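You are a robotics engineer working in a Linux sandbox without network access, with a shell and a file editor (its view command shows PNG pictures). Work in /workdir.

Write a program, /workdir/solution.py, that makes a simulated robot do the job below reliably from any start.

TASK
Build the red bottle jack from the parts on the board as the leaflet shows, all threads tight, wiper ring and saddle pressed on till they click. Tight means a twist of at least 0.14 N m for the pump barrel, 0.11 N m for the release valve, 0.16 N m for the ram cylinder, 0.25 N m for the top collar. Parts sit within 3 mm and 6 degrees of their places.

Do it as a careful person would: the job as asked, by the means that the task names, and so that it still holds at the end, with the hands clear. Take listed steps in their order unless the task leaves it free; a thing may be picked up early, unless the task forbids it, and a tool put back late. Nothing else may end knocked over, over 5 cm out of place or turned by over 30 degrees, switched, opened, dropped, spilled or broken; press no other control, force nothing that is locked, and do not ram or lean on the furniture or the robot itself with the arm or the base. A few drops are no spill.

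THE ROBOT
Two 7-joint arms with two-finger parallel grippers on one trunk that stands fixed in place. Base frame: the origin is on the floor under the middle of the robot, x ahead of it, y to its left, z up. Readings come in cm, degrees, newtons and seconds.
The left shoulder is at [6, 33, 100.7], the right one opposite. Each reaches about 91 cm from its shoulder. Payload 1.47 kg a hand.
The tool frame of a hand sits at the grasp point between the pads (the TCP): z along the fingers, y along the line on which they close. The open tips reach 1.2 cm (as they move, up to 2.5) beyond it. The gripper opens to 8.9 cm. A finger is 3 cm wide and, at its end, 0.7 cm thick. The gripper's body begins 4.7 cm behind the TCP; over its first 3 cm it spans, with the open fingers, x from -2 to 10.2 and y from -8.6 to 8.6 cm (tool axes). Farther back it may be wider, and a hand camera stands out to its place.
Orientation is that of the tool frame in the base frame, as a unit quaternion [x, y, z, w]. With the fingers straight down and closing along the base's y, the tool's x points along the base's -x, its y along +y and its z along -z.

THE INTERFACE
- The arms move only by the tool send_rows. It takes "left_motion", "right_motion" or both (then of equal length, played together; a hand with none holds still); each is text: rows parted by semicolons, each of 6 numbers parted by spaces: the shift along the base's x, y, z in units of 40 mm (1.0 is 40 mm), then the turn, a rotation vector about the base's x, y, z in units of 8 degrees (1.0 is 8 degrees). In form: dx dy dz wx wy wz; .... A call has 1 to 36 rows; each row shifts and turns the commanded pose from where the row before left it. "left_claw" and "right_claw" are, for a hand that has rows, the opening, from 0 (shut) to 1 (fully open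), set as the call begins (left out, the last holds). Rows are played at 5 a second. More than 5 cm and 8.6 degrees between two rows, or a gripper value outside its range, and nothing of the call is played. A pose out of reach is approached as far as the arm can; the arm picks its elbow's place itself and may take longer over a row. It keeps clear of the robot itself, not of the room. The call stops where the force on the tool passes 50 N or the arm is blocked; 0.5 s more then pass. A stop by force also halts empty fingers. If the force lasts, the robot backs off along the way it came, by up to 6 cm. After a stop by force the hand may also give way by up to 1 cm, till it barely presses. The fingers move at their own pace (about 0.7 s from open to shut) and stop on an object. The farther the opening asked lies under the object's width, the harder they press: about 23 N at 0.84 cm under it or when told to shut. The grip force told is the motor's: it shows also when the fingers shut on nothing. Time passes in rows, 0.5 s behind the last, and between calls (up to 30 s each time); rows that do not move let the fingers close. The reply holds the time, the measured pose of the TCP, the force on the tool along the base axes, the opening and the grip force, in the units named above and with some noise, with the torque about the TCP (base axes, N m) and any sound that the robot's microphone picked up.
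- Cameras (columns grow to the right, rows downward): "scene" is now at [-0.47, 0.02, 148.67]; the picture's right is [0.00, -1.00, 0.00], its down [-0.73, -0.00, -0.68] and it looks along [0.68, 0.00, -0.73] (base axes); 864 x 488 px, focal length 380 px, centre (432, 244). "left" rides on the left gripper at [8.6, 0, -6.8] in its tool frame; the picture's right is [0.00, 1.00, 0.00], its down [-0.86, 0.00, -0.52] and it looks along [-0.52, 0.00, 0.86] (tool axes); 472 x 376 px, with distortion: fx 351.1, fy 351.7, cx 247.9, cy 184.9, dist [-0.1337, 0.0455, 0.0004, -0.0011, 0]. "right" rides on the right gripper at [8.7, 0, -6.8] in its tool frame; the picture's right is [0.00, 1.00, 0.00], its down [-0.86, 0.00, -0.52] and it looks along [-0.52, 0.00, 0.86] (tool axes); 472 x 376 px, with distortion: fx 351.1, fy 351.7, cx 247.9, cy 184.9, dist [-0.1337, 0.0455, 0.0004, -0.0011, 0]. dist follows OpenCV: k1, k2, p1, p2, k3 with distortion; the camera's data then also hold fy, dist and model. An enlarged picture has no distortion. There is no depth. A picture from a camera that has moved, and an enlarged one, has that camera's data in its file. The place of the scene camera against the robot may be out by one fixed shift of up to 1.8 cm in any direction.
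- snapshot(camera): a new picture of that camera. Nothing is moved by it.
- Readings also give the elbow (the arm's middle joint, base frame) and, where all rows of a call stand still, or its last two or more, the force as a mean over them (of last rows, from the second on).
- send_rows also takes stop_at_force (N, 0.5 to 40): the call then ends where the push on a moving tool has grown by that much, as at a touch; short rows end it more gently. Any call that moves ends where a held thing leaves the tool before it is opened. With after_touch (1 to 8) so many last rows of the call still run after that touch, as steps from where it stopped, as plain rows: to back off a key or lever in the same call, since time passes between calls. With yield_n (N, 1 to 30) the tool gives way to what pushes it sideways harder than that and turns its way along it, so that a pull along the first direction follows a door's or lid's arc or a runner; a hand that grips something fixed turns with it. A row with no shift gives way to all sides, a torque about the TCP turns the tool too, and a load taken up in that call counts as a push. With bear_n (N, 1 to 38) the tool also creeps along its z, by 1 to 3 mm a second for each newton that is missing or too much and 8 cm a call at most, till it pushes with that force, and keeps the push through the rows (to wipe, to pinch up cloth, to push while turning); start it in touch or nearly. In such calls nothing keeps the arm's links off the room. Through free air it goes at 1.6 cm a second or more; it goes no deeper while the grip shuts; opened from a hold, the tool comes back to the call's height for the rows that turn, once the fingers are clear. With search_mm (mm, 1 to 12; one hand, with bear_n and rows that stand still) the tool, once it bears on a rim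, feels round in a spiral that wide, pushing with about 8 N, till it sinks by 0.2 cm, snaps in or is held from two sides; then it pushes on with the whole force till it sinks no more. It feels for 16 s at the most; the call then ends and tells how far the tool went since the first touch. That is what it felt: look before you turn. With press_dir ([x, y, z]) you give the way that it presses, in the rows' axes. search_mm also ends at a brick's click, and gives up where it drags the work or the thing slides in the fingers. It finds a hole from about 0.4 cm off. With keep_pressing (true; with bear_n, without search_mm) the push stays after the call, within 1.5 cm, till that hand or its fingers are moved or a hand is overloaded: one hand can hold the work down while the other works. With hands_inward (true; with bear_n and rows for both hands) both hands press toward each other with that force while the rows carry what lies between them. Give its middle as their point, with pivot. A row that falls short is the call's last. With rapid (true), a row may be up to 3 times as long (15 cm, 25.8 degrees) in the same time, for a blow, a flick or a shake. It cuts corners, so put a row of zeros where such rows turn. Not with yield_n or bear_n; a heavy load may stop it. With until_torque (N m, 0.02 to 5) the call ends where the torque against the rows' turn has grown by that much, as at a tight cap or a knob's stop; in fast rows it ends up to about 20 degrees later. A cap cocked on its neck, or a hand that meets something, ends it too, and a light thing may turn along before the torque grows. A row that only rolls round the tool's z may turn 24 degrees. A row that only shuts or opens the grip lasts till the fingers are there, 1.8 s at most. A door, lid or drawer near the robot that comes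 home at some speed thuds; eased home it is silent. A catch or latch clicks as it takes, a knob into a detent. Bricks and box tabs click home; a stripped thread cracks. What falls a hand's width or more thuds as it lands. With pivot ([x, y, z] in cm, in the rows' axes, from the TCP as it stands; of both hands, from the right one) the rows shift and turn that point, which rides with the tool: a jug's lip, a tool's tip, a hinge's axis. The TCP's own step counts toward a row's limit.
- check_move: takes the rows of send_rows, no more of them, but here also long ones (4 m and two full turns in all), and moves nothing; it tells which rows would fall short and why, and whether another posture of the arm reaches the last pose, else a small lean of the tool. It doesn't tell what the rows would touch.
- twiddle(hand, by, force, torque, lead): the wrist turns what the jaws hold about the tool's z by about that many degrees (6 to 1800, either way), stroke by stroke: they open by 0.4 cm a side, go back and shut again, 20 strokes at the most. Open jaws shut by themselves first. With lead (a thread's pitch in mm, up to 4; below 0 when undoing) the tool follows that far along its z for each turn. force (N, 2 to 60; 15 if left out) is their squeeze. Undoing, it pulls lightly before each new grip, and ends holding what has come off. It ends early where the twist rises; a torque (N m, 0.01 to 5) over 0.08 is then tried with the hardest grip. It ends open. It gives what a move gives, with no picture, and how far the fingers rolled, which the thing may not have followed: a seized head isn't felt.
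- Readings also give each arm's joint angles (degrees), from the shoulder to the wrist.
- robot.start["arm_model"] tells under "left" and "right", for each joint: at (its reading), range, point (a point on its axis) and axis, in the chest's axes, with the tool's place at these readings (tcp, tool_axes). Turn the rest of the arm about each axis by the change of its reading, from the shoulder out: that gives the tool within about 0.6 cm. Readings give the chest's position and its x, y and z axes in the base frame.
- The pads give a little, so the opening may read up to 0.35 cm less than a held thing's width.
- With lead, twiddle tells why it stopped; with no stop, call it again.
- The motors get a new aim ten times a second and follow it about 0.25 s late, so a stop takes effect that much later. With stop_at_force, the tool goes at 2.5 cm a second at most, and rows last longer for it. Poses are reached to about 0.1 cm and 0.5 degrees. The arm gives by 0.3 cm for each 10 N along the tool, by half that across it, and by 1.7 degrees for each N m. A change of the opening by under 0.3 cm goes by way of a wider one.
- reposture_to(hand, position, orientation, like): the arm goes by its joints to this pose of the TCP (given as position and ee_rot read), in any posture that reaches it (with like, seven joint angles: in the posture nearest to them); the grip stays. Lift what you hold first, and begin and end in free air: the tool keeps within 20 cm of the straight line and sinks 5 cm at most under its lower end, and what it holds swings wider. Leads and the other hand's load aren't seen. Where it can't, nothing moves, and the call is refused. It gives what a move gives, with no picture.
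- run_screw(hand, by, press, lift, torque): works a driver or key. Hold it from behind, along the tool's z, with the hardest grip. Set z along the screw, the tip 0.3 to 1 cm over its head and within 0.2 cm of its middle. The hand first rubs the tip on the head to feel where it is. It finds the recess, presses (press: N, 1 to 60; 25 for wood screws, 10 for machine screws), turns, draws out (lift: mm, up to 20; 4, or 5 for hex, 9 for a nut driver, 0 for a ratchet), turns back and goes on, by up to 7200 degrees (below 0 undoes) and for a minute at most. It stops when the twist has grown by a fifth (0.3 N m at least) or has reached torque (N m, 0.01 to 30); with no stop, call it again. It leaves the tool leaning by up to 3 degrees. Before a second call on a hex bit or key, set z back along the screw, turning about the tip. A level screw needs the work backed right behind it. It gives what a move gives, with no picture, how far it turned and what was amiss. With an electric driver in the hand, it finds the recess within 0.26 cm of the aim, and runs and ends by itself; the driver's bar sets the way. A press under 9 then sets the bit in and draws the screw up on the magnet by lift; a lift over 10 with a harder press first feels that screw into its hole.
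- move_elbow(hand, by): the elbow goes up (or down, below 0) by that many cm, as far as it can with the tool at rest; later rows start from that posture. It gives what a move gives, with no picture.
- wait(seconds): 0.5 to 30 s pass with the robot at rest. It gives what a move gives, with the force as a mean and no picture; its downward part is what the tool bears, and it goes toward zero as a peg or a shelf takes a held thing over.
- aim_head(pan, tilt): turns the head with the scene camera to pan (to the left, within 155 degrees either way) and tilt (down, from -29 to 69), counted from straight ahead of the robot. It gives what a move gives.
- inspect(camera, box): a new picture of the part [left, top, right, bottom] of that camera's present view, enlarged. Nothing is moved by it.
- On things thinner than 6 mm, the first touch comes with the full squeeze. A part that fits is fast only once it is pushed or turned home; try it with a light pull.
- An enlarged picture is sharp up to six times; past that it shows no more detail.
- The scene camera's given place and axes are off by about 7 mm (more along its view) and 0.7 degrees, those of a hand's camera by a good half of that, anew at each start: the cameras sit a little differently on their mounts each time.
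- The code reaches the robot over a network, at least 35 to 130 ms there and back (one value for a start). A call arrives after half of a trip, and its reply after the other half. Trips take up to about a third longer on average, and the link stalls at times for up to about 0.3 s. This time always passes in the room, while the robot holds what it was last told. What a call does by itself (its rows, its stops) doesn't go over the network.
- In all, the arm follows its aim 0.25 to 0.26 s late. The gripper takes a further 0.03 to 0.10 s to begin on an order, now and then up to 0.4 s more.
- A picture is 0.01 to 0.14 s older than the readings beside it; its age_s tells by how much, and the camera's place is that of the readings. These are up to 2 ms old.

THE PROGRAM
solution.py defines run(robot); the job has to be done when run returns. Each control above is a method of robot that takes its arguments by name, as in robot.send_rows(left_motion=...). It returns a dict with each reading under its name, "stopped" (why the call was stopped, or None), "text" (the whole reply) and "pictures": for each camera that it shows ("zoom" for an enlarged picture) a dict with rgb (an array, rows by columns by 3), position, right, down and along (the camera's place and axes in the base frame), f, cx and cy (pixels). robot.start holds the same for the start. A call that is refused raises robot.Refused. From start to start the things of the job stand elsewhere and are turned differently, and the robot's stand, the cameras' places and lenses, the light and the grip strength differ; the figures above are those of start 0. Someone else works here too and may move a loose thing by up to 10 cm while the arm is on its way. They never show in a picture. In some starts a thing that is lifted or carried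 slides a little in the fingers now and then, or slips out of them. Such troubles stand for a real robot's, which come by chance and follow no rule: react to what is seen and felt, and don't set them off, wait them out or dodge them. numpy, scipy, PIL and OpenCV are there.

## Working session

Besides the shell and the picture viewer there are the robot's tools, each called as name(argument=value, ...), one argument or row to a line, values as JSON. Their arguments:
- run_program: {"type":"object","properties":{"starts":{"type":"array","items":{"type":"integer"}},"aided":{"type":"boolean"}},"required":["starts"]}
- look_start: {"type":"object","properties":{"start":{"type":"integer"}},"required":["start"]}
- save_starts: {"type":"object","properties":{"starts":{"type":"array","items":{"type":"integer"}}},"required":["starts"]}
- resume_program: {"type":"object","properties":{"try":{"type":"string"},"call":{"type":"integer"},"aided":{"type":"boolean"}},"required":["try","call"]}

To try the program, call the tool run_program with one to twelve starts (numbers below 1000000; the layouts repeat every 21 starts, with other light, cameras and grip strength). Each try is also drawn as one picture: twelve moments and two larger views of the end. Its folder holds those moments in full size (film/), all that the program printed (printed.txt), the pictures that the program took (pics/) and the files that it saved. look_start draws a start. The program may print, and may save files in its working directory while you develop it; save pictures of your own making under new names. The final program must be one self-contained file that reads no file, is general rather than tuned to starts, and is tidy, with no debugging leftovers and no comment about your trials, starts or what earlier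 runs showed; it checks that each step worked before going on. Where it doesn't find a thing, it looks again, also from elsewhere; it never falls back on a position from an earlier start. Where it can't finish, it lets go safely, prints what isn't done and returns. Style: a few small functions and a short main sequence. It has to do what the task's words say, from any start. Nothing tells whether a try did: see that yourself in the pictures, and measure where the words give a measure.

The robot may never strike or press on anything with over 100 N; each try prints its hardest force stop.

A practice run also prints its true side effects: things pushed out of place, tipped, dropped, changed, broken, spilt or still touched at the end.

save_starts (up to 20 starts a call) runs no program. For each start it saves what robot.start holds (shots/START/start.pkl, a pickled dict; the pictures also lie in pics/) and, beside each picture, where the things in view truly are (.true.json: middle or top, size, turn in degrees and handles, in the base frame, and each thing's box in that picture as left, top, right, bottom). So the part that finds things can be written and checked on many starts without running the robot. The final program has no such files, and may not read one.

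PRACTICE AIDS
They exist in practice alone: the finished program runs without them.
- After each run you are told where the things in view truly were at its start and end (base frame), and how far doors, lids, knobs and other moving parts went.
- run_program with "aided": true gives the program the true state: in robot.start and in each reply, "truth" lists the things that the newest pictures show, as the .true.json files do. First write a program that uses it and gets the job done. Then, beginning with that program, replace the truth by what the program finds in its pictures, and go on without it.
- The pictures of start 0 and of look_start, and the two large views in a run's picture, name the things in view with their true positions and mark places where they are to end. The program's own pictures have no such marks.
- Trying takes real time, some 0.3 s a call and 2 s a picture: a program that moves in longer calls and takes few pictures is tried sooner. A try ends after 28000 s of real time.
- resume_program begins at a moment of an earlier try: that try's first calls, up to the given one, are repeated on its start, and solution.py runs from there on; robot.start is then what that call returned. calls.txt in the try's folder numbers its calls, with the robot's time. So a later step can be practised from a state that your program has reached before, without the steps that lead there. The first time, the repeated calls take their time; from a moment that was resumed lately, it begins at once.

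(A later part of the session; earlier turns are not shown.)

```bash
cd /workdir; d=$(ls -d runs/* | tail -1); echo $d; head -c -2000 $d/printed.txt | cut -c1-260
```

```text
runs/008_start11
   settle 4 [-0.08 -0.1   0.03]
== shut check valve w 1.5 F [1.4, 0.0, -1.2] Tz -0.03 []
lifted w 1.5 F [-0.1, -0.2, 0.6] Tz 0.02 []
   settle 4 [-0.02  0.03 -0.08]
down foot 2.41 [ 0.21 -0.01 -0.98] w 1.5 F [0.2, -0.2, 0.3] Tz 0.03 ['the left tool went since the first touch: [0.2, -0.08, 0.01]', 'stopped in row 10 (left hand): it sank and bears again, or is held from two sides; the commanded pose is now the measured one'
   TRUE check valve [57.1, -6.3] 7.0 0 0.8
== shut pump barrel w 2.06 F [0.0, 0.5, 1.0] Tz 0.01 []
lifted w 2.06 F [0.8, 0.4, -1.6] Tz 0.0 []
down foot 3.24 [-0.03  0.08 -0.16] w 2.02 F [0.1, -0.6, 4.7] Tz 0.02 ['the left tool went since the first touch: [-0.06, 0.05, -0.04]']
CALLS 75.3
stroke 0 foot 3.14 q7 3.6 w 2.02 F [-0.7, 2.0, 6.5] Tz 0.02 []
   TRUE pump barrel [57.0, -6.1] -174.0 0 3.2
stroke 1 foot 3.06 q7 4.3 w 2.01 F [-4.4, 2.9, 7.1] Tz 0.02 []
stroke 2 foot 3.00 q7 5.5 w 2.0 F [-4.1, 3.6, 6.2] Tz 0.06 []
   settle 4 [ 0.07  0.04 -0.04]
stroke 3 foot 2.85 q7 5.4 w 1.98 F [-4.0, 1.8, 6.5] Tz 0.04 []
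   TRUE pump barrel [57.0, -6.2] 5.0 0 3.0
stroke 4 foot 2.75 q7 5.4 w 2.0 F [-3.7, 2.5, 5.2] Tz 0.02 []
stroke 5 foot 2.72 q7 16.4 w 1.97 F [1.0, 1.0, 0.8] Tz -0.2 ['stopped in row 12 (left hand): the torque grew by the amount asked; the commanded pose is now the measured one']
   TRUE pump barrel [57.0, -6.2] 16.0 0 2.8
more q7 16.5 w 1.97 F [-0.6, -0.2, 0.1] Tz -0.17 []
more q7 14.1 w 1.97 F [0.2, -1.3, -0.4] Tz 0.18 []
more q7 11.6 w 1.97 F [-0.3, -0.8, 0.7] Tz 0.27 []
more q7 8.7 w 1.97 F [-0.2, 1.3, 0.1] Tz 0.18 []
more q7 5.8 w 1.97 F [-0.1, -0.2, 0.5] Tz 0.26 []
more q7 3.0 w 2.03 F [-0.3, -0.2, 0.0] Tz 0.35 []
more q7 0.3 w 2.03 F [-1.5, 0.6, 0.0] Tz 0.22 []
   TRUE pump barrel [57.0, -6.2] 5.0 0 2.8
   TRUE pump barrel [57.0, -6.2] 5.0 0 2.8
left go [ 25.  40. 125.] stopped None err 55.23 [36.9, 62.4, 5.2, -3.4, -5.4, 121.3, -9.4] ['left hand out of reach, approached as far as the arm can: row 2 (row 2: joint 4 at its end (1 is at the shoulder); short by 3.1 cm and 7.0 degrees)']
right go [ 61.7 -10.9 110. ] stopped None err 0.5 [31.1, 24.9, -14.4, 63.0, 6.6, 90.1, -18.6] []
right go [ 61.7 -10.9  96.9] stopped None err 7.37 [27.9, 21.9, -9.6, 77.3, 5.3, 77.3, -17.1] ['right hand out of reach, approached as far as the arm can: row 3 (row 3: the arm would meet the other arm; short by 2.7 cm and 1.0 degrees)']
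right go [ 61.7 -10.9  93.9] stopped None err 10.35 [27.9, 21.8, -9.6, 77.5, 5.4, 77.1, -17.1] ['right hand out of reach, approached as far as the arm can: row 1 (row 1: the arm would meet the other arm; short by 3.5 cm and 1.0 degrees)']
right go [ 61.7 -10.9  93.9] stopped None err 10.35 [27.9, 21.7, -9.6, 77.5, 5.4, 77.1, -17.1] ['right hand out of reach, approached as far as the arm can: row 1 (row 1: the arm would meet the other arm; short by 3.4 cm and 1.0 degrees)']
right go [ 61.7 -10.9  93.9] stopped None err 10.35 [27.9, 21.7, -9.6, 77.5, 5.4, 77.1, -17.1] ['right hand out of reach, approached as far as the arm can: row 1 (row 1: the arm would meet the other arm; short by 3.6 cm and 1.0 degrees)']
right go [ 61.7 -10.9  93.9] stopped None err 10.36 [27.9, 21.7, -9.6, 77.5, 5.4, 77.1, -17.1] ['right hand out of reach, approached as far as the arm can: row 1 (row 1: the arm would meet the other arm; short by 3.5 cm and 1.0 degrees)']
right go [ 61.7 -10.9  93.9] stopped None err 10.36 [27.9, 21.7, -9.6, 77.5, 5.4, 77.1, -17.1] ['right hand out of reach, approached as far as the arm can: row 1 (row 1: the arm would meet the other arm; short by 3.5 cm and 1.0 degrees)']
   settle 4 [ 0.21 -0.42 10.35]
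== shut pump plunger w 0.0 F [-28.7, -18.2, 19.0] Tz 0.95 []
right go [ 61.7 -10.9 110. ] stopped stopped in row 2 (right hand): the force on the tool passed its limit at 56 N (the readings are from after the stop) (hand on the other arm); the commanded pose is now the measured one err 0.99 [-2.7, 26.8, 35.9, 66.6, -15.
lifted w 0.0 F [-0.7, 0.1, -0.3] Tz 0.02 ['stops so far: 1, the hardest at 56 N']
right go [ 57.   -6.2 110. ] stopped None err 5.05 [0.2, 26.7, 34.5, 65.2, -15.0, 89.3, 5.9] ['right hand out of reach, approached as far as the arm can: row 2 (row 2: the arm would meet the other arm; short by 0.8 cm and 4.0 degrees)', 'stops so far: 1, the h
right go [ 57.   -6.2 102.1] stopped None err 7.81 [-0.7, 25.7, 33.8, 68.3, -12.5, 87.4, 11.3] ['right hand out of reach, approached as far as the arm can: row 2 (row 2: the arm would meet the other arm; short by 1.0 cm and 3.0 degrees)', 'stops so far: 1, the
right go [ 57.   -6.2 101.5] stopped None err 8.24 [-0.7, 25.7, 33.8, 68.4, -12.4, 87.4, 11.3] ['right hand out of reach, approached as far as the arm can: row 1 (row 1: the arm would meet the other arm; short by 2.9 cm and 6.0 degrees)', 'stops so far: 1, the
right go [ 57.   -6.2 101.5] stopped None err 8.24 [-0.7, 25.7, 33.8, 68.4, -12.4, 87.4, 11.3] ['right hand out of reach, approached as far as the arm can: row 1 (row 1: the arm would meet the other arm; short by 2.7 cm and 6.0 degrees)', 'stops so far: 1, the
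right go [ 57.   -6.2 101.5] stopped None err 8.24 [-0.7, 25.7, 33.8, 68.4, -12.4, 87.4, 11.3] ['right hand out of reach, approached as far as the arm can: row 1 (row 1: the arm would meet the other arm; short by 2.7 cm and 6.0 degrees)', 'stops so far: 1, the
right go [ 57.   -6.2 101.5] stopped None err 8.24 [-0.7, 25.7, 33.8, 68.4, -12.4, 87.4, 11.3] ['right hand out of reach, approached as far as the arm can: row 1 (row 1: the arm would meet the other arm; short by 2.7 cm and 6.0 degrees)', 'stops so far: 1, the
right go [ 57.   -6.2 101.5] stopped None err 8.24 [-0.7, 25.7, 33.8, 68.4, -12.4, 87.4, 11.3] ['right hand out of reach, approached as far as the arm can: row 1 (row 1: the arm would meet the other arm; short by 2.7 cm and 6.0 degrees)', 'stops so far: 1, the
   settle 4 [ 3.27 -3.36  6.77]
down foot 12.13 [ 3.58 -3.76  4.7 ] w 0.0 F [1.1, -0.3, -0.3] Tz -0.06 ['the right tool went since the first touch: [0.3, -0.38, -2.31]', 'stops so far: 1, the hardest at 56 N', 'stopped in row 10 (right hand): it sank and bears again, or is held from two side
   TRUE pump plunger [61.7, -10.9] -23.0 0 0.0
left go [ 55.3  -3.4 109.2] stopped None err 2.39 [32.8, 57.5, 6.9, 6.4, -3.7, 119.6, -3.2] ['stops so far: 1, the hardest at 56 N']
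left go [ 48.5  11.2 104. ] stopped None err 14.46 [33.3, 62.5, 6.6, -3.3, -4.3, 124.2, -8.3] ['left hand out of reach, approached as far as the arm can: row 1 (row 1: joint 4 at its end (1 is at the shoulder); short by 1.0 cm and 3.0 degrees)', 'stops so far:
left go [48.5 11.2 96. ] stopped None err 18.58 [33.2, 62.7, 6.6, -3.6, -4.3, 124.4, -8.3] ['left hand out of reach, approached as far as the arm can: row 1 (row 1: joint 4 at its end (1 is at the shoulder); short by 3.1 cm and 8.0 degrees)', 'stops so far: 1,
left go [48.5 11.2 93. ] stopped None err 20.65 [33.3, 63.0, 6.6, -3.9, -4.3, 124.5, -8.9] ['left hand out of reach, approached as far as the arm can: row 1 (row 1: joint 4 at its end (1 is at the shoulder); short by 3.5 cm and 8.0 degrees)', 'stops so far: 1,
left go [48.5 11.2 93. ] stopped None err 20.52 [33.2, 63.4, 6.6, -4.6, -4.4, 124.7, -9.5] ['left hand out of reach, approached as far as the arm can: row 1 (row 1: joint 4 at its end (1 is at the shoulder); short by 3.3 cm and 8.0 degrees)', 'stops so far: 1,
left go [48.5 11.2 93. ] stopped None err 20.52 [33.2, 63.4, 6.6, -4.6, -4.4, 124.7, -9.5] ['left hand out of reach, approached as far as the arm can: row 1 (row 1: joint 4 at its end (1 is at the shoulder); short by 3.3 cm and 7.0 degrees)', 'stops so far: 1,
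left go [48.5 11.2 93. ] stopped None err 20.41 [33.1, 62.6, 6.5, -2.9, -4.4, 124.5, -10.0] ['left hand out of reach, approached as far as the arm can: row 1 (row 1: joint 4 at its end (1 is at the shoulder); short by 3.3 cm and 7.0 degrees)', 'stops so far: 1
left go [48.5 11.2 93. ] stopped None err 20.36 [33.2, 62.8, 6.5, -3.1, -4.5, 124.6, -10.5] ['left hand out of reach, approached as far as the arm can: row 1 (row 1: joint 4 at its end (1 is at the shoulder); short by 3.4 cm and 7.0 degrees)', 'stops so far: 1
   settle 4 [  7.4  -11.29  15.25]
== shut release valve w 0.0 F [0.3, 0.4, 1.0] Tz 0.02 ['stops so far: 1, the hardest at 56 N']
left go [ 48.5  11.2 104. ] stopped None err 14.04 [33.1, 63.1, 6.4, -3.7, -4.5, 124.8, -11.2] ['left hand out of reach, approached as far as the arm can: row 1 (row 1: joint 4 at its end (1 is at the shoulder); short by 2.3 cm and 7.0 degrees)', 'stops so far
lifted w 0.0 F [-0.2, -0.2, 0.1] Tz 0.0 ['stops so far: 1, the hardest at 56 N']
left go [ 57.    4.2 104. ] stopped None err 5.8 [32.8, 63.4, 6.5, -4.0, -4.4, 124.7, -7.4] ['left hand out of reach, approached as far as the arm can: row 1 (row 1: joint 4 at its end (1 is at the shoulder); short by 0.4 cm and 4.0 degrees)', 'stops so far: 1
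left go [57.   4.2 95.8] stopped None err 12.78 [32.9, 63.3, 6.3, -3.5, -4.5, 124.4, -5.4] ['left hand out of reach, approached as far as the arm can: row 1 (row 1: joint 4 at its end (1 is at the shoulder); short by 1.1 cm and 6.0 degrees)', 'stops so far: 1,
left go [57.   4.2 95.2] stopped None err 13.09 [32.7, 63.8, 6.4, -4.1, -4.5, 124.5, -4.6] ['left hand out of reach, approached as far as the arm can: row 1 (row 1: joint 4 at its end (1 is at the shoulder); short by 1.3 cm and 6.0 degrees)', 'stops so far: 1,
left go [57.   4.2 95.2] stopped None err 12.88 [32.4, 63.5, 6.6, -3.0, -4.2, 124.1, -3.0] ['left hand out of reach, approached as far as the arm can: row 1 (row 1: joint 4 at its end (1 is at the shoulder); short by 1.3 cm and 6.0 degrees)', 'stops so far: 1,
left go [57.   4.2 95.2] stopped None err 12.74 [32.6, 63.7, 6.4, -3.1, -4.4, 124.2, -1.5] ['left hand out of reach, approached as far as the arm can: row 1 (row 1: joint 4 at its end (1 is at the shoulder); short by 1.2 cm and 6.0 degrees)', 'stops so far: 1,
left go [57.   4.2 95.2] stopped None err 12.46 [32.4, 64.2, 6.5, -3.5, -4.3, 124.1, -0.2] ['left hand out of reach, approached as far as the arm can: row 1 (row 1: joint 4 at its end (1 is at the shoulder); short by 1.2 cm and 6.0 degrees)', 'stops so far: 1,
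left go [57.   4.2 95.2] stopped None err 12.27 [32.3, 64.5, 6.5, -3.8, -4.3, 123.9, 1.0] ['left hand out of reach, approached as far as the arm can: row 1 (row 1: joint 4 at its end (1 is at the shoulder); short by 1.4 cm and 6.0 degrees)', 'stops so far: 1, 
   settle 4 [-0.24 -3.9  11.63]
down foot 13.51 [-0.17 -3.95 11.49] w 0.0 F [0.1, 0.0, -0.8] Tz -0.01 ['left hand out of reach, approached as far as the arm can: row 2, 3, 4, 5, 6, 7, 8, 9, 10 (row 2: joint 4 at its end (1 is at the s', 'stops so far: 1, the hardest at 56 N']
stroke 0 foot 13.05 q7 -30.2 w 0.0 F [0.4, 0.9, -0.8] Tz -0.01 ['left hand out of reach, approached as far as the arm can: row 3 (row 3: joint 4 at its end (1 is at the shoulder); short by 0.0 cm', 'stops so far: 1, the hardest at 56 N']
   TRUE release valve [48.5, 11.2] -90.0 0 0.0
left go [ 57.    4.2 106. ] stopped None err 3.66 [30.6, 63.9, 5.3, -4.1, -0.6, 123.9, 31.2] ['left hand out of reach, approached as far as the arm can: row 2 (row 2: joint 4 at its end (1 is at the shoulder); short by 0.5 cm and 3.0 degrees)', 'stops so far: 
left go [ 57.    4.2 106. ] stopped None err 3.24 [30.3, 64.1, 5.1, -4.4, -0.8, 124.3, 26.4] ['left hand out of reach, approached as far as the arm can: row 1 (row 1: joint 4 at its end (1 is at the shoulder); short by 0.5 cm and 3.0 degrees)', 'stops so far: 
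left go [ 57.    4.2 106. ] stopped None err 2.59 [29.9, 63.7, 4.8, -3.0, -1.2, 124.4, 18.9] ['left hand out of reach, approached as far as the arm can: row 2 (row 2: joint 4 at its end (1 is at the shoulder); short by 1.0 cm and 7.0 degrees)', 'stops so far: 
left go [ 57.    4.2 106. ] stopped None err 2.3 [29.8, 64.1, 4.6, -3.8, -1.4, 124.9, 15.5] ['left hand out of reach, approached as far as the arm can: row 1 (row 1: joint 4 at its end (1 is at the shoulder); short by 0.7 cm and 3.0 degrees)', 'stops so far: 1
left go [ 57.    4.2 106. ] stopped None err 2.02 [29.7, 64.3, 4.5, -4.0, -1.6, 125.1, 12.4] ['left hand out of reach, approached as far as the arm can: row 1 (row 1: joint 4 at its end (1 is at the shoulder); short by 0.6 cm and 3.0 degrees)', 'stops so far: 
   settle 4 [ 0.55 -1.59  1.11]
stroke 1 foot 13.44 q7 -30.6 w 0.0 F [-1.0, -0.2, -0.1] Tz 0.01 ['left hand out of reach, approached as far as the arm can: row 3 (row 3: joint 4 at its end (1 is at the shoulder); short by 0.0 cm', 'stops so far: 1, the hardest at 56 N']
left go [ 57.    4.2 106.4] stopped None err 2.37 [28.4, 63.1, 3.2, -3.6, 2.0, 124.9, 33.7] ['left hand out of reach, approached as far as the arm can: row 2 (row 2: joint 4 at its end (1 is at the shoulder); short by 0.4 cm and 4.0 degrees)', 'stops so far: 1
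left go [ 57.    4.2 106.4] stopped None err 2.1 [28.5, 63.1, 2.9, -3.2, 1.7, 125.0, 26.4] ['left hand out of reach, approached as far as the arm can: row 2 (row 2: joint 4 at its end (1 is at the shoulder); short by 0.6 cm and 7.0 degrees)', 'stops so far: 1,
left go [ 57.    4.2 106.4] stopped None err 1.78 [28.6, 63.4, 2.6, -3.5, 1.3, 125.4, 19.1] ['left hand out of reach, approached as far as the arm can: row 2 (row 2: joint 4 at its end (1 is at the shoulder); short by 0.7 cm and 7.0 degrees)', 'stops so far: 1
left go [ 57.    4.2 106.4] stopped None err 1.64 [28.6, 63.6, 2.4, -3.6, 1.1, 125.5, 15.9] ['left hand out of reach, approached as far as the arm can: row 1 (row 1: joint 4 at its end (1 is at the shoulder); short by 0.5 cm and 3.0 degrees)', 'stops so far: 1
left go [ 57.    4.2 106.4] stopped None err 1.5 [28.7, 63.9, 2.2, -4.0, 0.9, 125.7, 12.4] ['left hand out of reach, approached as far as the arm can: row 1 (row 1: joint 4 at its end (1 is at the shoulder); short by 0.4 cm and 3.0 degrees)', 'stops so far: 1,
   settle 4 [ 0.64 -0.77  1.12]
stroke 2 foot 13.84 q7 -31.0 w 0.0 F [0.3, -0.3, -0.5] Tz 0.01 ['left hand out of reach, approached as far as the arm can: row 3 (row 3: joint 4 at its end (1 is at the shoulder); short by 0.0 cm', 'stops so far: 1, the hardest at 56 N']
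left go [ 57.    4.2 106.8] stopped None err 2.02 [27.6, 62.7, 1.0, -3.5, 4.3, 125.4, 33.3] ['left hand out of reach, approached as far as the arm can: row 2 (row 2: joint 4 at its end (1 is at the shoulder); short by 0.4 cm and 4.0 degrees)', 'stops so far: 1
left go [ 57.    4.2 106.8] stopped None err 1.69 [27.7, 62.9, 0.7, -3.4, 3.9, 125.6, 22.4] ['left hand out of reach, approached as far as the arm can: row 2 (row 2: joint 4 at its end (1 is at the shoulder); short by 0.4 cm and 4.0 degrees)', 'stops so far: 1
left go [ 57.    4.2 106.8] stopped None err 1.43 [28.0, 63.3, 0.4, -3.8, 3.5, 126.0, 16.4] ['left hand out of reach, approached as far as the arm can: row 2 (row 2: joint 4 at its end (1 is at the shoulder); short by 0.6 cm and 6.0 degrees)', 'stops so far: 1
left go [ 57.    4.2 106.8] stopped None err 1.35 [28.1, 63.3, 0.3, -3.6, 3.4, 125.9, 13.2] ['left hand out of reach, approached as far as the arm can: row 1 (row 1: joint 4 at its end (1 is at the shoulder); short by 0.4 cm and 3.0 degrees)', 'stops so far: 1
< truncated lines 94-166 >
...(1 is at the shoulder); short by 0.4 cm and 3.0 degrees)', 'stops so far:
left go [ 57.    4.2 107.8] stopped None err 0.74 [26.1, 62.7, -24.1, -4.4, 27.9, 126.6, 4.9] ['left hand out of reach, approached as far as the arm can: row 1 (row 1: joint 4 at its end (1 is at the shoulder); short by 0.4 cm and 2.0 degrees)', 'stops so far:
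left go [ 57.    4.2 107.8] stopped None err 0.75 [26.2, 62.6, -24.2, -4.2, 27.8, 126.6, 3.3] ['left hand out of reach, approached as far as the arm can: row 1 (row 1: joint 4 at its end (1 is at the shoulder); short by 0.7 cm and 6.0 degrees)', 'stops so far:
   settle 4 [ 0.41 -0.22  0.59]
stroke 13 foot 14.95 q7 -33.3 w 0.0 F [0.0, 0.6, -0.5] Tz -0.03 ['left hand out of reach, approached as far as the arm can: row 3 (row 3: joint 4 at its end (1 is at the shoulder); short by 0.0 cm', 'stops so far: 1, the hardest at 56 N']
left go [ 57.    4.2 107.9] stopped None err 1.51 [25.4, 61.3, -26.7, -3.1, 32.0, 126.1, 23.5] ['left hand out of reach, approached as far as the arm can: row 3 (row 3: joint 4 at its end (1 is at the shoulder); short by 0.4 cm and 4.0 degrees)', 'stops so far
left go [ 57.    4.2 107.9] stopped None err 0.99 [26.0, 61.8, -26.9, -3.1, 31.0, 126.3, 10.6] ['left hand out of reach, approached as far as the arm can: row 3 (row 3: joint 4 at its end (1 is at the shoulder); short by 0.6 cm and 7.0 degrees)', 'stops so far
left go [ 57.    4.2 107.9] stopped None err 0.91 [26.2, 61.8, -27.1, -3.0, 30.8, 126.3, 7.0] ['left hand out of reach, approached as far as the arm can: row 1 (row 1: joint 4 at its end (1 is at the shoulder); short by 0.4 cm and 3.0 degrees)', 'stops so far:
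left go [ 57.    4.2 107.9] stopped None err 0.84 [26.4, 61.8, -27.1, -2.9, 30.6, 126.2, 4.7] ['left hand out of reach, approached as far as the arm can: row 1 (row 1: joint 4 at its end (1 is at the shoulder); short by 0.4 cm and 2.0 degrees)', 'stops so far:
left go [ 57.    4.2 107.9] stopped None err 0.75 [26.3, 62.1, -27.1, -3.2, 30.5, 126.3, 3.3] ['left hand out of reach, approached as far as the arm can: row 1 (row 1: joint 4 at its end (1 is at the shoulder); short by 0.8 cm and 6.0 degrees)', 'stops so far:
   settle 4 [ 0.47 -0.28  0.52]
stroke 14 foot 14.94 q7 -34.5 w 0.0 F [0.0, 0.4, -0.6] Tz 0.03 ['left hand out of reach, approached as far as the arm can: row 3 (row 3: joint 4 at its end (1 is at the shoulder); short by 0.0 cm', 'stops so far: 1, the hardest at 56 N']
left go [ 57.    4.2 107.9] stopped None err 1.33 [25.5, 61.5, -28.4, -3.4, 33.7, 126.3, 19.3] ['left hand out of reach, approached as far as the arm can: row 4 (row 4: joint 4 at its end (1 is at the shoulder); short by 0.6 cm and 7.0 degrees)', 'stops so far
left go [ 57.    4.2 107.9] stopped None err 1.0 [25.7, 61.9, -28.5, -3.6, 33.2, 126.5, 11.9] ['left hand out of reach, approached as far as the arm can: row 2 (row 2: joint 4 at its end (1 is at the shoulder); short by 0.6 cm and 7.0 degrees)', 'stops so far:
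left go [ 57.    4.2 107.9] stopped None err 0.89 [25.9, 61.9, -28.7, -3.2, 32.8, 126.3, 8.2] ['left hand out of reach, approached as far as the arm can: row 1 (row 1: joint 4 at its end (1 is at the shoulder); short by 0.4 cm and 4.0 degrees)', 'stops so far:
left go [ 57.    4.2 107.9] stopped None err 0.82 [26.1, 61.9, -28.8, -3.1, 32.6, 126.3, 5.7] ['left hand out of reach, approached as far as the arm can: row 1 (row 1: joint 4 at its end (1 is at the shoulder); short by 0.4 cm and 3.0 degrees)', 'stops so far:
left go [ 57.    4.2 107.9] stopped None err 0.82 [26.3, 61.8, -28.9, -2.8, 32.3, 126.3, 3.1] ['left hand out of reach, approached as far as the arm can: row 1 (row 1: joint 4 at its end (1 is at the shoulder); short by 0.4 cm and 2.0 degrees)', 'stops so far:
   settle 4 [ 0.46 -0.27  0.62]
stroke 15 foot 15.02 q7 -31.7 w 0.0 F [0.6, 0.1, -0.9] Tz 0.0 ['left hand out of reach, approached as far as the arm can: row 3 (row 3: joint 4 at its end (1 is at the shoulder); short by 0.0 cm', 'stops so far: 1, the hardest at 56 N']
   TRUE release valve [48.5, 11.2] -90.0 0 0.0
left go [ 57.    4.2 108. ] stopped None err 1.34 [25.3, 61.4, -30.2, -3.5, 35.4, 126.3, 20.7] ['left hand out of reach, approached as far as the arm can: row 4 (row 4: joint 4 at its end (1 is at the shoulder); short by 0.6 cm and 8.0 degrees)', 'stops so far
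left go [ 57.    4.2 108. ] stopped None err 0.85 [25.6, 61.9, -30.4, -3.8, 34.6, 126.6, 8.9] ['left hand out of reach, approached as far as the arm can: row 2 (row 2: joint 4 at its end (1 is at the shoulder); short by 0.4 cm and 4.0 degrees)', 'stops so far:
left go [ 57.    4.2 108. ] stopped None err 0.88 [26.0, 61.7, -30.6, -3.1, 34.2, 126.3, 5.7] ['left hand out of reach, approached as far as the arm can: row 1 (row 1: joint 4 at its end (1 is at the shoulder); short by 0.4 cm and 3.0 degrees)', 'stops so far:
left go [ 57.    4.2 108. ] stopped None err 0.71 [25.6, 62.0, -33.9, -3.8, 37.6, 126.6, 3.8] ['left hand out of reach, approached as far as the arm can: row 1 (row 1: joint 4 at its end (1 is at the shoulder); short by 0.3 cm and 2.0 degrees)', 'stops so far:
left go [ 57.    4.2 108. ] stopped None err 0.71 [25.7, 62.0, -33.9, -3.7, 37.4, 126.6, 2.1] ['left hand out of reach, approached as far as the arm can: row 1 (row 1: joint 4 at its end (1 is at the shoulder); short by 0.7 cm and 5.0 degrees)', 'stops so far:
   settle 4 [ 0.39 -0.22  0.55]
stroke 16 foot 14.97 q7 -32.7 w 0.0 F [0.2, 0.5, -0.3] Tz 0.02 ['left hand out of reach, approached as far as the arm can: row 3 (row 3: joint 4 at its end (1 is at the shoulder); short by 0.0 cm', 'stops so far: 1, the hardest at 56 N']
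left go [ 57.    4.2 107.9] stopped None err 1.25 [25.1, 61.1, -36.1, -3.2, 41.1, 126.3, 16.1] ['left hand out of reach, approached as far as the arm can: row 4 (row 4: joint 4 at its end (1 is at the shoulder); short by 0.4 cm and 4.0 degrees)', 'stops so far
left go [ 57.    4.2 107.9] stopped None err 1.02 [25.2, 61.5, -36.1, -3.5, 40.6, 126.5, 9.9] ['left hand out of reach, approached as far as the arm can: row 2 (row 2: joint 4 at its end (1 is at the shoulder); short by 0.6 cm and 6.0 degrees)', 'stops so far:
left go [ 57.    4.2 107.9] stopped None err 0.9 [25.4, 61.6, -36.2, -3.5, 40.3, 126.5, 6.7] ['left hand out of reach, approached as far as the arm can: row 1 (row 1: joint 4 at its end (1 is at the shoulder); short by 0.4 cm and 3.0 degrees)', 'stops so far: 
left go [ 57.    4.2 107.9] stopped None err 0.81 [25.6, 61.7, -36.3, -3.3, 40.1, 126.4, 4.2] ['left hand out of reach, approached as far as the arm can: row 1 (row 1: joint 4 at its end (1 is at the shoulder); short by 0.4 cm and 2.0 degrees)', 'stops so far:
left go [ 57.    4.2 107.9] stopped None err 0.73 [25.6, 61.9, -36.3, -3.6, 40.0, 126.5, 2.9] ['left hand out of reach, approached as far as the arm can: row 1 (row 1: joint 4 at its end (1 is at the shoulder); short by 0.8 cm and 6.0 degrees)', 'stops so far:
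   settle 4 [ 0.42 -0.28  0.53]
stroke 17 foot 15.04 q7 -32.2 w 0.0 F [-0.4, -0.1, 0.0] Tz -0.02 ['left hand out of reach, approached as far as the arm can: row 3 (row 3: joint 4 at its end (1 is at the shoulder); short by 0.0 cm', 'stops so far: 1, the hardest at 56 N']
left go [ 57.    4.2 108. ] stopped None err 1.31 [24.5, 61.4, -36.3, -4.0, 42.3, 126.4, 20.5] ['left hand out of reach, approached as far as the arm can: row 4 (row 4: joint 4 at its end (1 is at the shoulder); short by 0.5 cm and 8.0 degrees)', 'stops so far
left go [ 57.    4.2 108. ] stopped None err 1.0 [24.7, 61.4, -39.4, -3.9, 44.6, 126.6, 13.0] ['left hand out of reach, approached as far as the arm can: row 2 (row 2: joint 4 at its end (1 is at the shoulder); short by 0.6 cm and 8.0 degrees)', 'stops so far:
left go [ 57.    4.2 108. ] stopped None err 0.77 [24.8, 61.7, -39.4, -4.0, 44.3, 126.6, 8.9] ['left hand out of reach, approached as far as the arm can: row 1 (row 1: joint 4 at its end (1 is at the shoulder); short by 0.4 cm and 4.0 degrees)', 'stops so far:
left go [ 57.    4.2 108. ] stopped None err 0.72 [25.3, 61.6, -39.7, -3.4, 43.7, 126.5, 3.2] ['left hand out of reach, approached as far as the arm can: row 2 (row 2: joint 4 at its end (1 is at the shoulder); short by 0.6 cm and 6.0 degrees)', 'stops so far:
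left go [ 57.    4.2 108. ] stopped None err 0.73 [26.0, 61.2, -40.1, -2.2, 43.1, 126.3, 1.0] ['left hand out of reach, approached as far as the arm can: row 1 (row 1: joint 4 at its end (1 is at the shoulder); short by 0.7 cm and 5.0 degrees)', 'stops so far:
   settle 4 [ 0.5  -0.27  0.46]
stroke 18 foot 15.08 q7 -31.6 w 0.01 F [-0.3, -0.1, 0.6] Tz 0.01 ['left hand out of reach, approached as far as the arm can: row 3 (row 3: joint 4 at its end (1 is at the shoulder); short by 0.0 cm', 'stops so far: 1, the hardest at 56 N']
   TRUE release valve [48.5, 11.2] -90.0 0 0.0
left go [ 57.    4.2 108. ] stopped None err 1.15 [25.1, 60.8, -40.2, -2.8, 45.0, 126.5, 16.6] ['left hand out of reach, approached as far as the arm can: row 4 (row 4: joint 4 at its end (1 is at the shoulder); short by 0.4 cm and 4.0 degrees)', 'stops so far
left go [ 57.    4.2 108. ] stopped None err 1.04 [25.0, 60.9, -41.6, -2.8, 46.4, 126.4, 10.2] ['left hand out of reach, approached as far as the arm can: row 2 (row 2: joint 4 at its end (1 is at the shoulder); short by 0.6 cm and 6.0 degrees)', 'stops so far
left go [ 57.    4.2 108. ] stopped None err 0.89 [24.5, 61.6, -41.4, -4.4, 46.2, 126.5, 7.3] ['left hand out of reach, approached as far as the arm can: row 1 (row 1: joint 4 at its end (1 is at the shoulder); short by 0.4 cm and 3.0 degrees)', 'stops so far:
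left go [ 57.    4.2 108. ] stopped None err 0.72 [25.5, 61.2, -41.9, -2.8, 45.7, 126.5, 4.1] ['left hand out of reach, approached as far as the arm can: row 1 (row 1: joint 4 at its end (1 is at the shoulder); short by 0.3 cm and 2.0 degrees)', 'stops so far:
left go [ 57.    4.2 108. ] stopped None err 0.74 [25.3, 61.4, -41.8, -3.6, 45.6, 126.6, 2.7] ['left hand out of reach, approached as far as the arm can: row 1 (row 1: joint 4 at its end (1 is at the shoulder); short by 0.7 cm and 6.0 degrees)', 'stops so far:
   settle 4 [ 0.38 -0.28  0.57]
stroke 19 foot 15.15 q7 -32.4 w 0.0 F [-0.8, -1.0, 0.6] Tz 0.01 ['left hand out of reach, approached as far as the arm can: row 3 (row 3: joint 4 at its end (1 is at the shoulder); short by 0.0 cm', 'stops so far: 1, the hardest at 56 N']
left go [ 57.    4.2 108.1] stopped None err 1.14 [24.7, 60.8, -41.7, -3.1, 46.8, 126.5, 16.3] ['left hand out of reach, approached as far as the arm can: row 4 (row 4: joint 4 at its end (1 is at the shoulder); short by 0.4 cm and 4.0 degrees)', 'stops so far
left go [ 57.    4.2 108.1] stopped None err 0.85 [25.3, 60.8, -45.4, -2.6, 49.4, 126.5, 6.4] ['left hand out of reach, approached as far as the arm can: row 2 (row 2: joint 4 at its end (1 is at the shoulder); short by 0.4 cm and 3.0 degrees)', 'stops so far:
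left go [ 57.    4.2 108.1] stopped None err 0.73 [25.0, 61.1, -45.3, -3.2, 49.3, 126.6, 4.2] ['left hand out of reach, approached as far as the arm can: row 1 (row 1: joint 4 at its end (1 is at the shoulder); short by 0.4 cm and 2.0 degrees)', 'stops so far:
left go [ 57.    4.2 108.1] stopped None err 0.75 [25.3, 61.0, -45.4, -3.0, 49.1, 126.6, 2.6] ['left hand out of reach, approached as far as the arm can: row 1 (row 1: joint 4 at its end (1 is at the shoulder); short by 0.8 cm and 6.0 degrees)', 'stops so far:
left go [ 57.    4.2 108.1] stopped None err 0.66 [25.2, 61.2, -45.3, -3.3, 49.0, 126.6, 1.5] ['left hand out of reach, approached as far as the arm can: row 1 (row 1: joint 4 at its end (1 is at the shoulder); short by 0.7 cm and 4.0 degrees)', 'stops so far:
   settle 4 [ 0.4  -0.2   0.48]
   TRUE release valve [48.5, 11.2] -90.0 0 0.0
more q7 1.5 w 0.02 F [-0.6, -1.0, 0.8] Tz -0.02 ['stops so far: 1, the hardest at 56 N']
more q7 -1.7 w 0.02 F [0.0, -0.1, -0.6] Tz -0.01 ['stops so far: 1, the hardest at 56 N']
more q7 -5.3 w 0.02 F [0.3, -0.5, 0.0] Tz 0.04 ['stops so far: 1, the hardest at 56 N']
more q7 -8.4 w 0.02 F [0.2, 0.3, -0.5] Tz 0.02 ['stops so far: 1, the hardest at 56 N']
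more q7 -11.4 w 0.02 F [-1.3, 0.4, -0.5] Tz -0.01 ['stops so far: 1, the hardest at 56 N']
more q7 -14.3 w 0.02 F [0.5, 0.0, 0.2] Tz 0.0 ['stops so far: 1, the hardest at 56 N']
more q7 -17.4 w 0.02 F [0.3, 0.4, -0.6] Tz -0.01 ['stops so far: 1, the hardest at 56 N']
   TRUE release valve [48.5, 11.2] -90.0 0 0.0
   TRUE release valve [48.5, 11.2] -90.0 0 0.0
left go [ 41.2  22.  116.6] stopped None err 25.73 [26.0, 61.6, -45.5, -3.2, 47.1, 126.6, -16.9] ['left hand out of reach, approached as far as the arm can: row 1 (row 1: joint 4 at its end (1 is at the shoulder); short by 3.2 cm and 5.0 degrees)', 'stops so f
left go [ 25.  40. 125.] stopped None err 50.96 [25.9, 61.2, -45.4, -3.0, 47.0, 127.2, -18.7] ['left hand out of reach, approached as far as the arm can: row 1 (row 1: joint 4 at its end (1 is at the shoulder); short by 2.6 cm and 7.0 degrees)', 'stops so far:
   settle 4 [-0.03  0.08 -0.04]
== shut ram cylinder w 2.93 F [-0.2, -0.8, 0.2] Tz -0.02 ['stops so far: 1, the hardest at 56 N']
lifted w 2.93 F [-0.4, 0.8, -3.4] Tz -0.01 ['stops so far: 1, the hardest at 56 N']
right go [ 57.  -1. 112.] stopped None err 4.76 [12.2, 23.4, 23.6, 62.5, -8.6, 94.5, -139.3] ['right hand out of reach, approached as far as the arm can: row 4 (row 4: the arm would meet the other arm; short by 0.8 cm and 1.0 degrees)', 'stops so far: 1, the h
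right go [ 57.   -1.  103.2] stopped None err 10.13 [12.1, 23.4, 23.6, 62.8, -8.4, 94.1, -139.2] ['right hand out of reach, approached as far as the arm can: row 1 (row 1: the arm would meet the other arm; short by 1.4 cm and 0.0 degrees)', 'stops so far: 1, t
right go [ 57.   -1.  102.6] stopped None err 10.61 [12.0, 23.2, 23.6, 63.0, -8.3, 94.0, -139.2] ['right hand out of reach, approached as far as the arm can: row 1 (row 1: the arm would meet the other arm; short by 2.8 cm and 1.0 degrees)', 'stops so far: 1, t
right go [ 57.   -1.  102.6] stopped None err 10.61 [12.0, 23.2, 23.6, 63.0, -8.3, 94.0, -139.2] ['right hand out of reach, approached as far as the arm can: row 1 (row 1: the arm would meet the other arm; short by 2.6 cm and 1.0 degrees)', 'stops so far: 1, t
right go [ 57.   -1.  102.6] stopped None err 10.61 [12.0, 23.2, 23.6, 63.0, -8.3, 94.0, -139.2] ['right hand out of reach, approached as far as the arm can: row 1 (row 1: the arm would meet the other arm; short by 2.6 cm and 1.0 degrees)', 'stops so far: 1, t
right go [ 57.   -1.  102.6] stopped None err 10.61 [12.0, 23.2, 23.6, 63.0, -8.3, 94.0, -139.2] ['right hand out of reach, approached as far as the arm can: row 1 (row 1: the arm would meet the oth
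```

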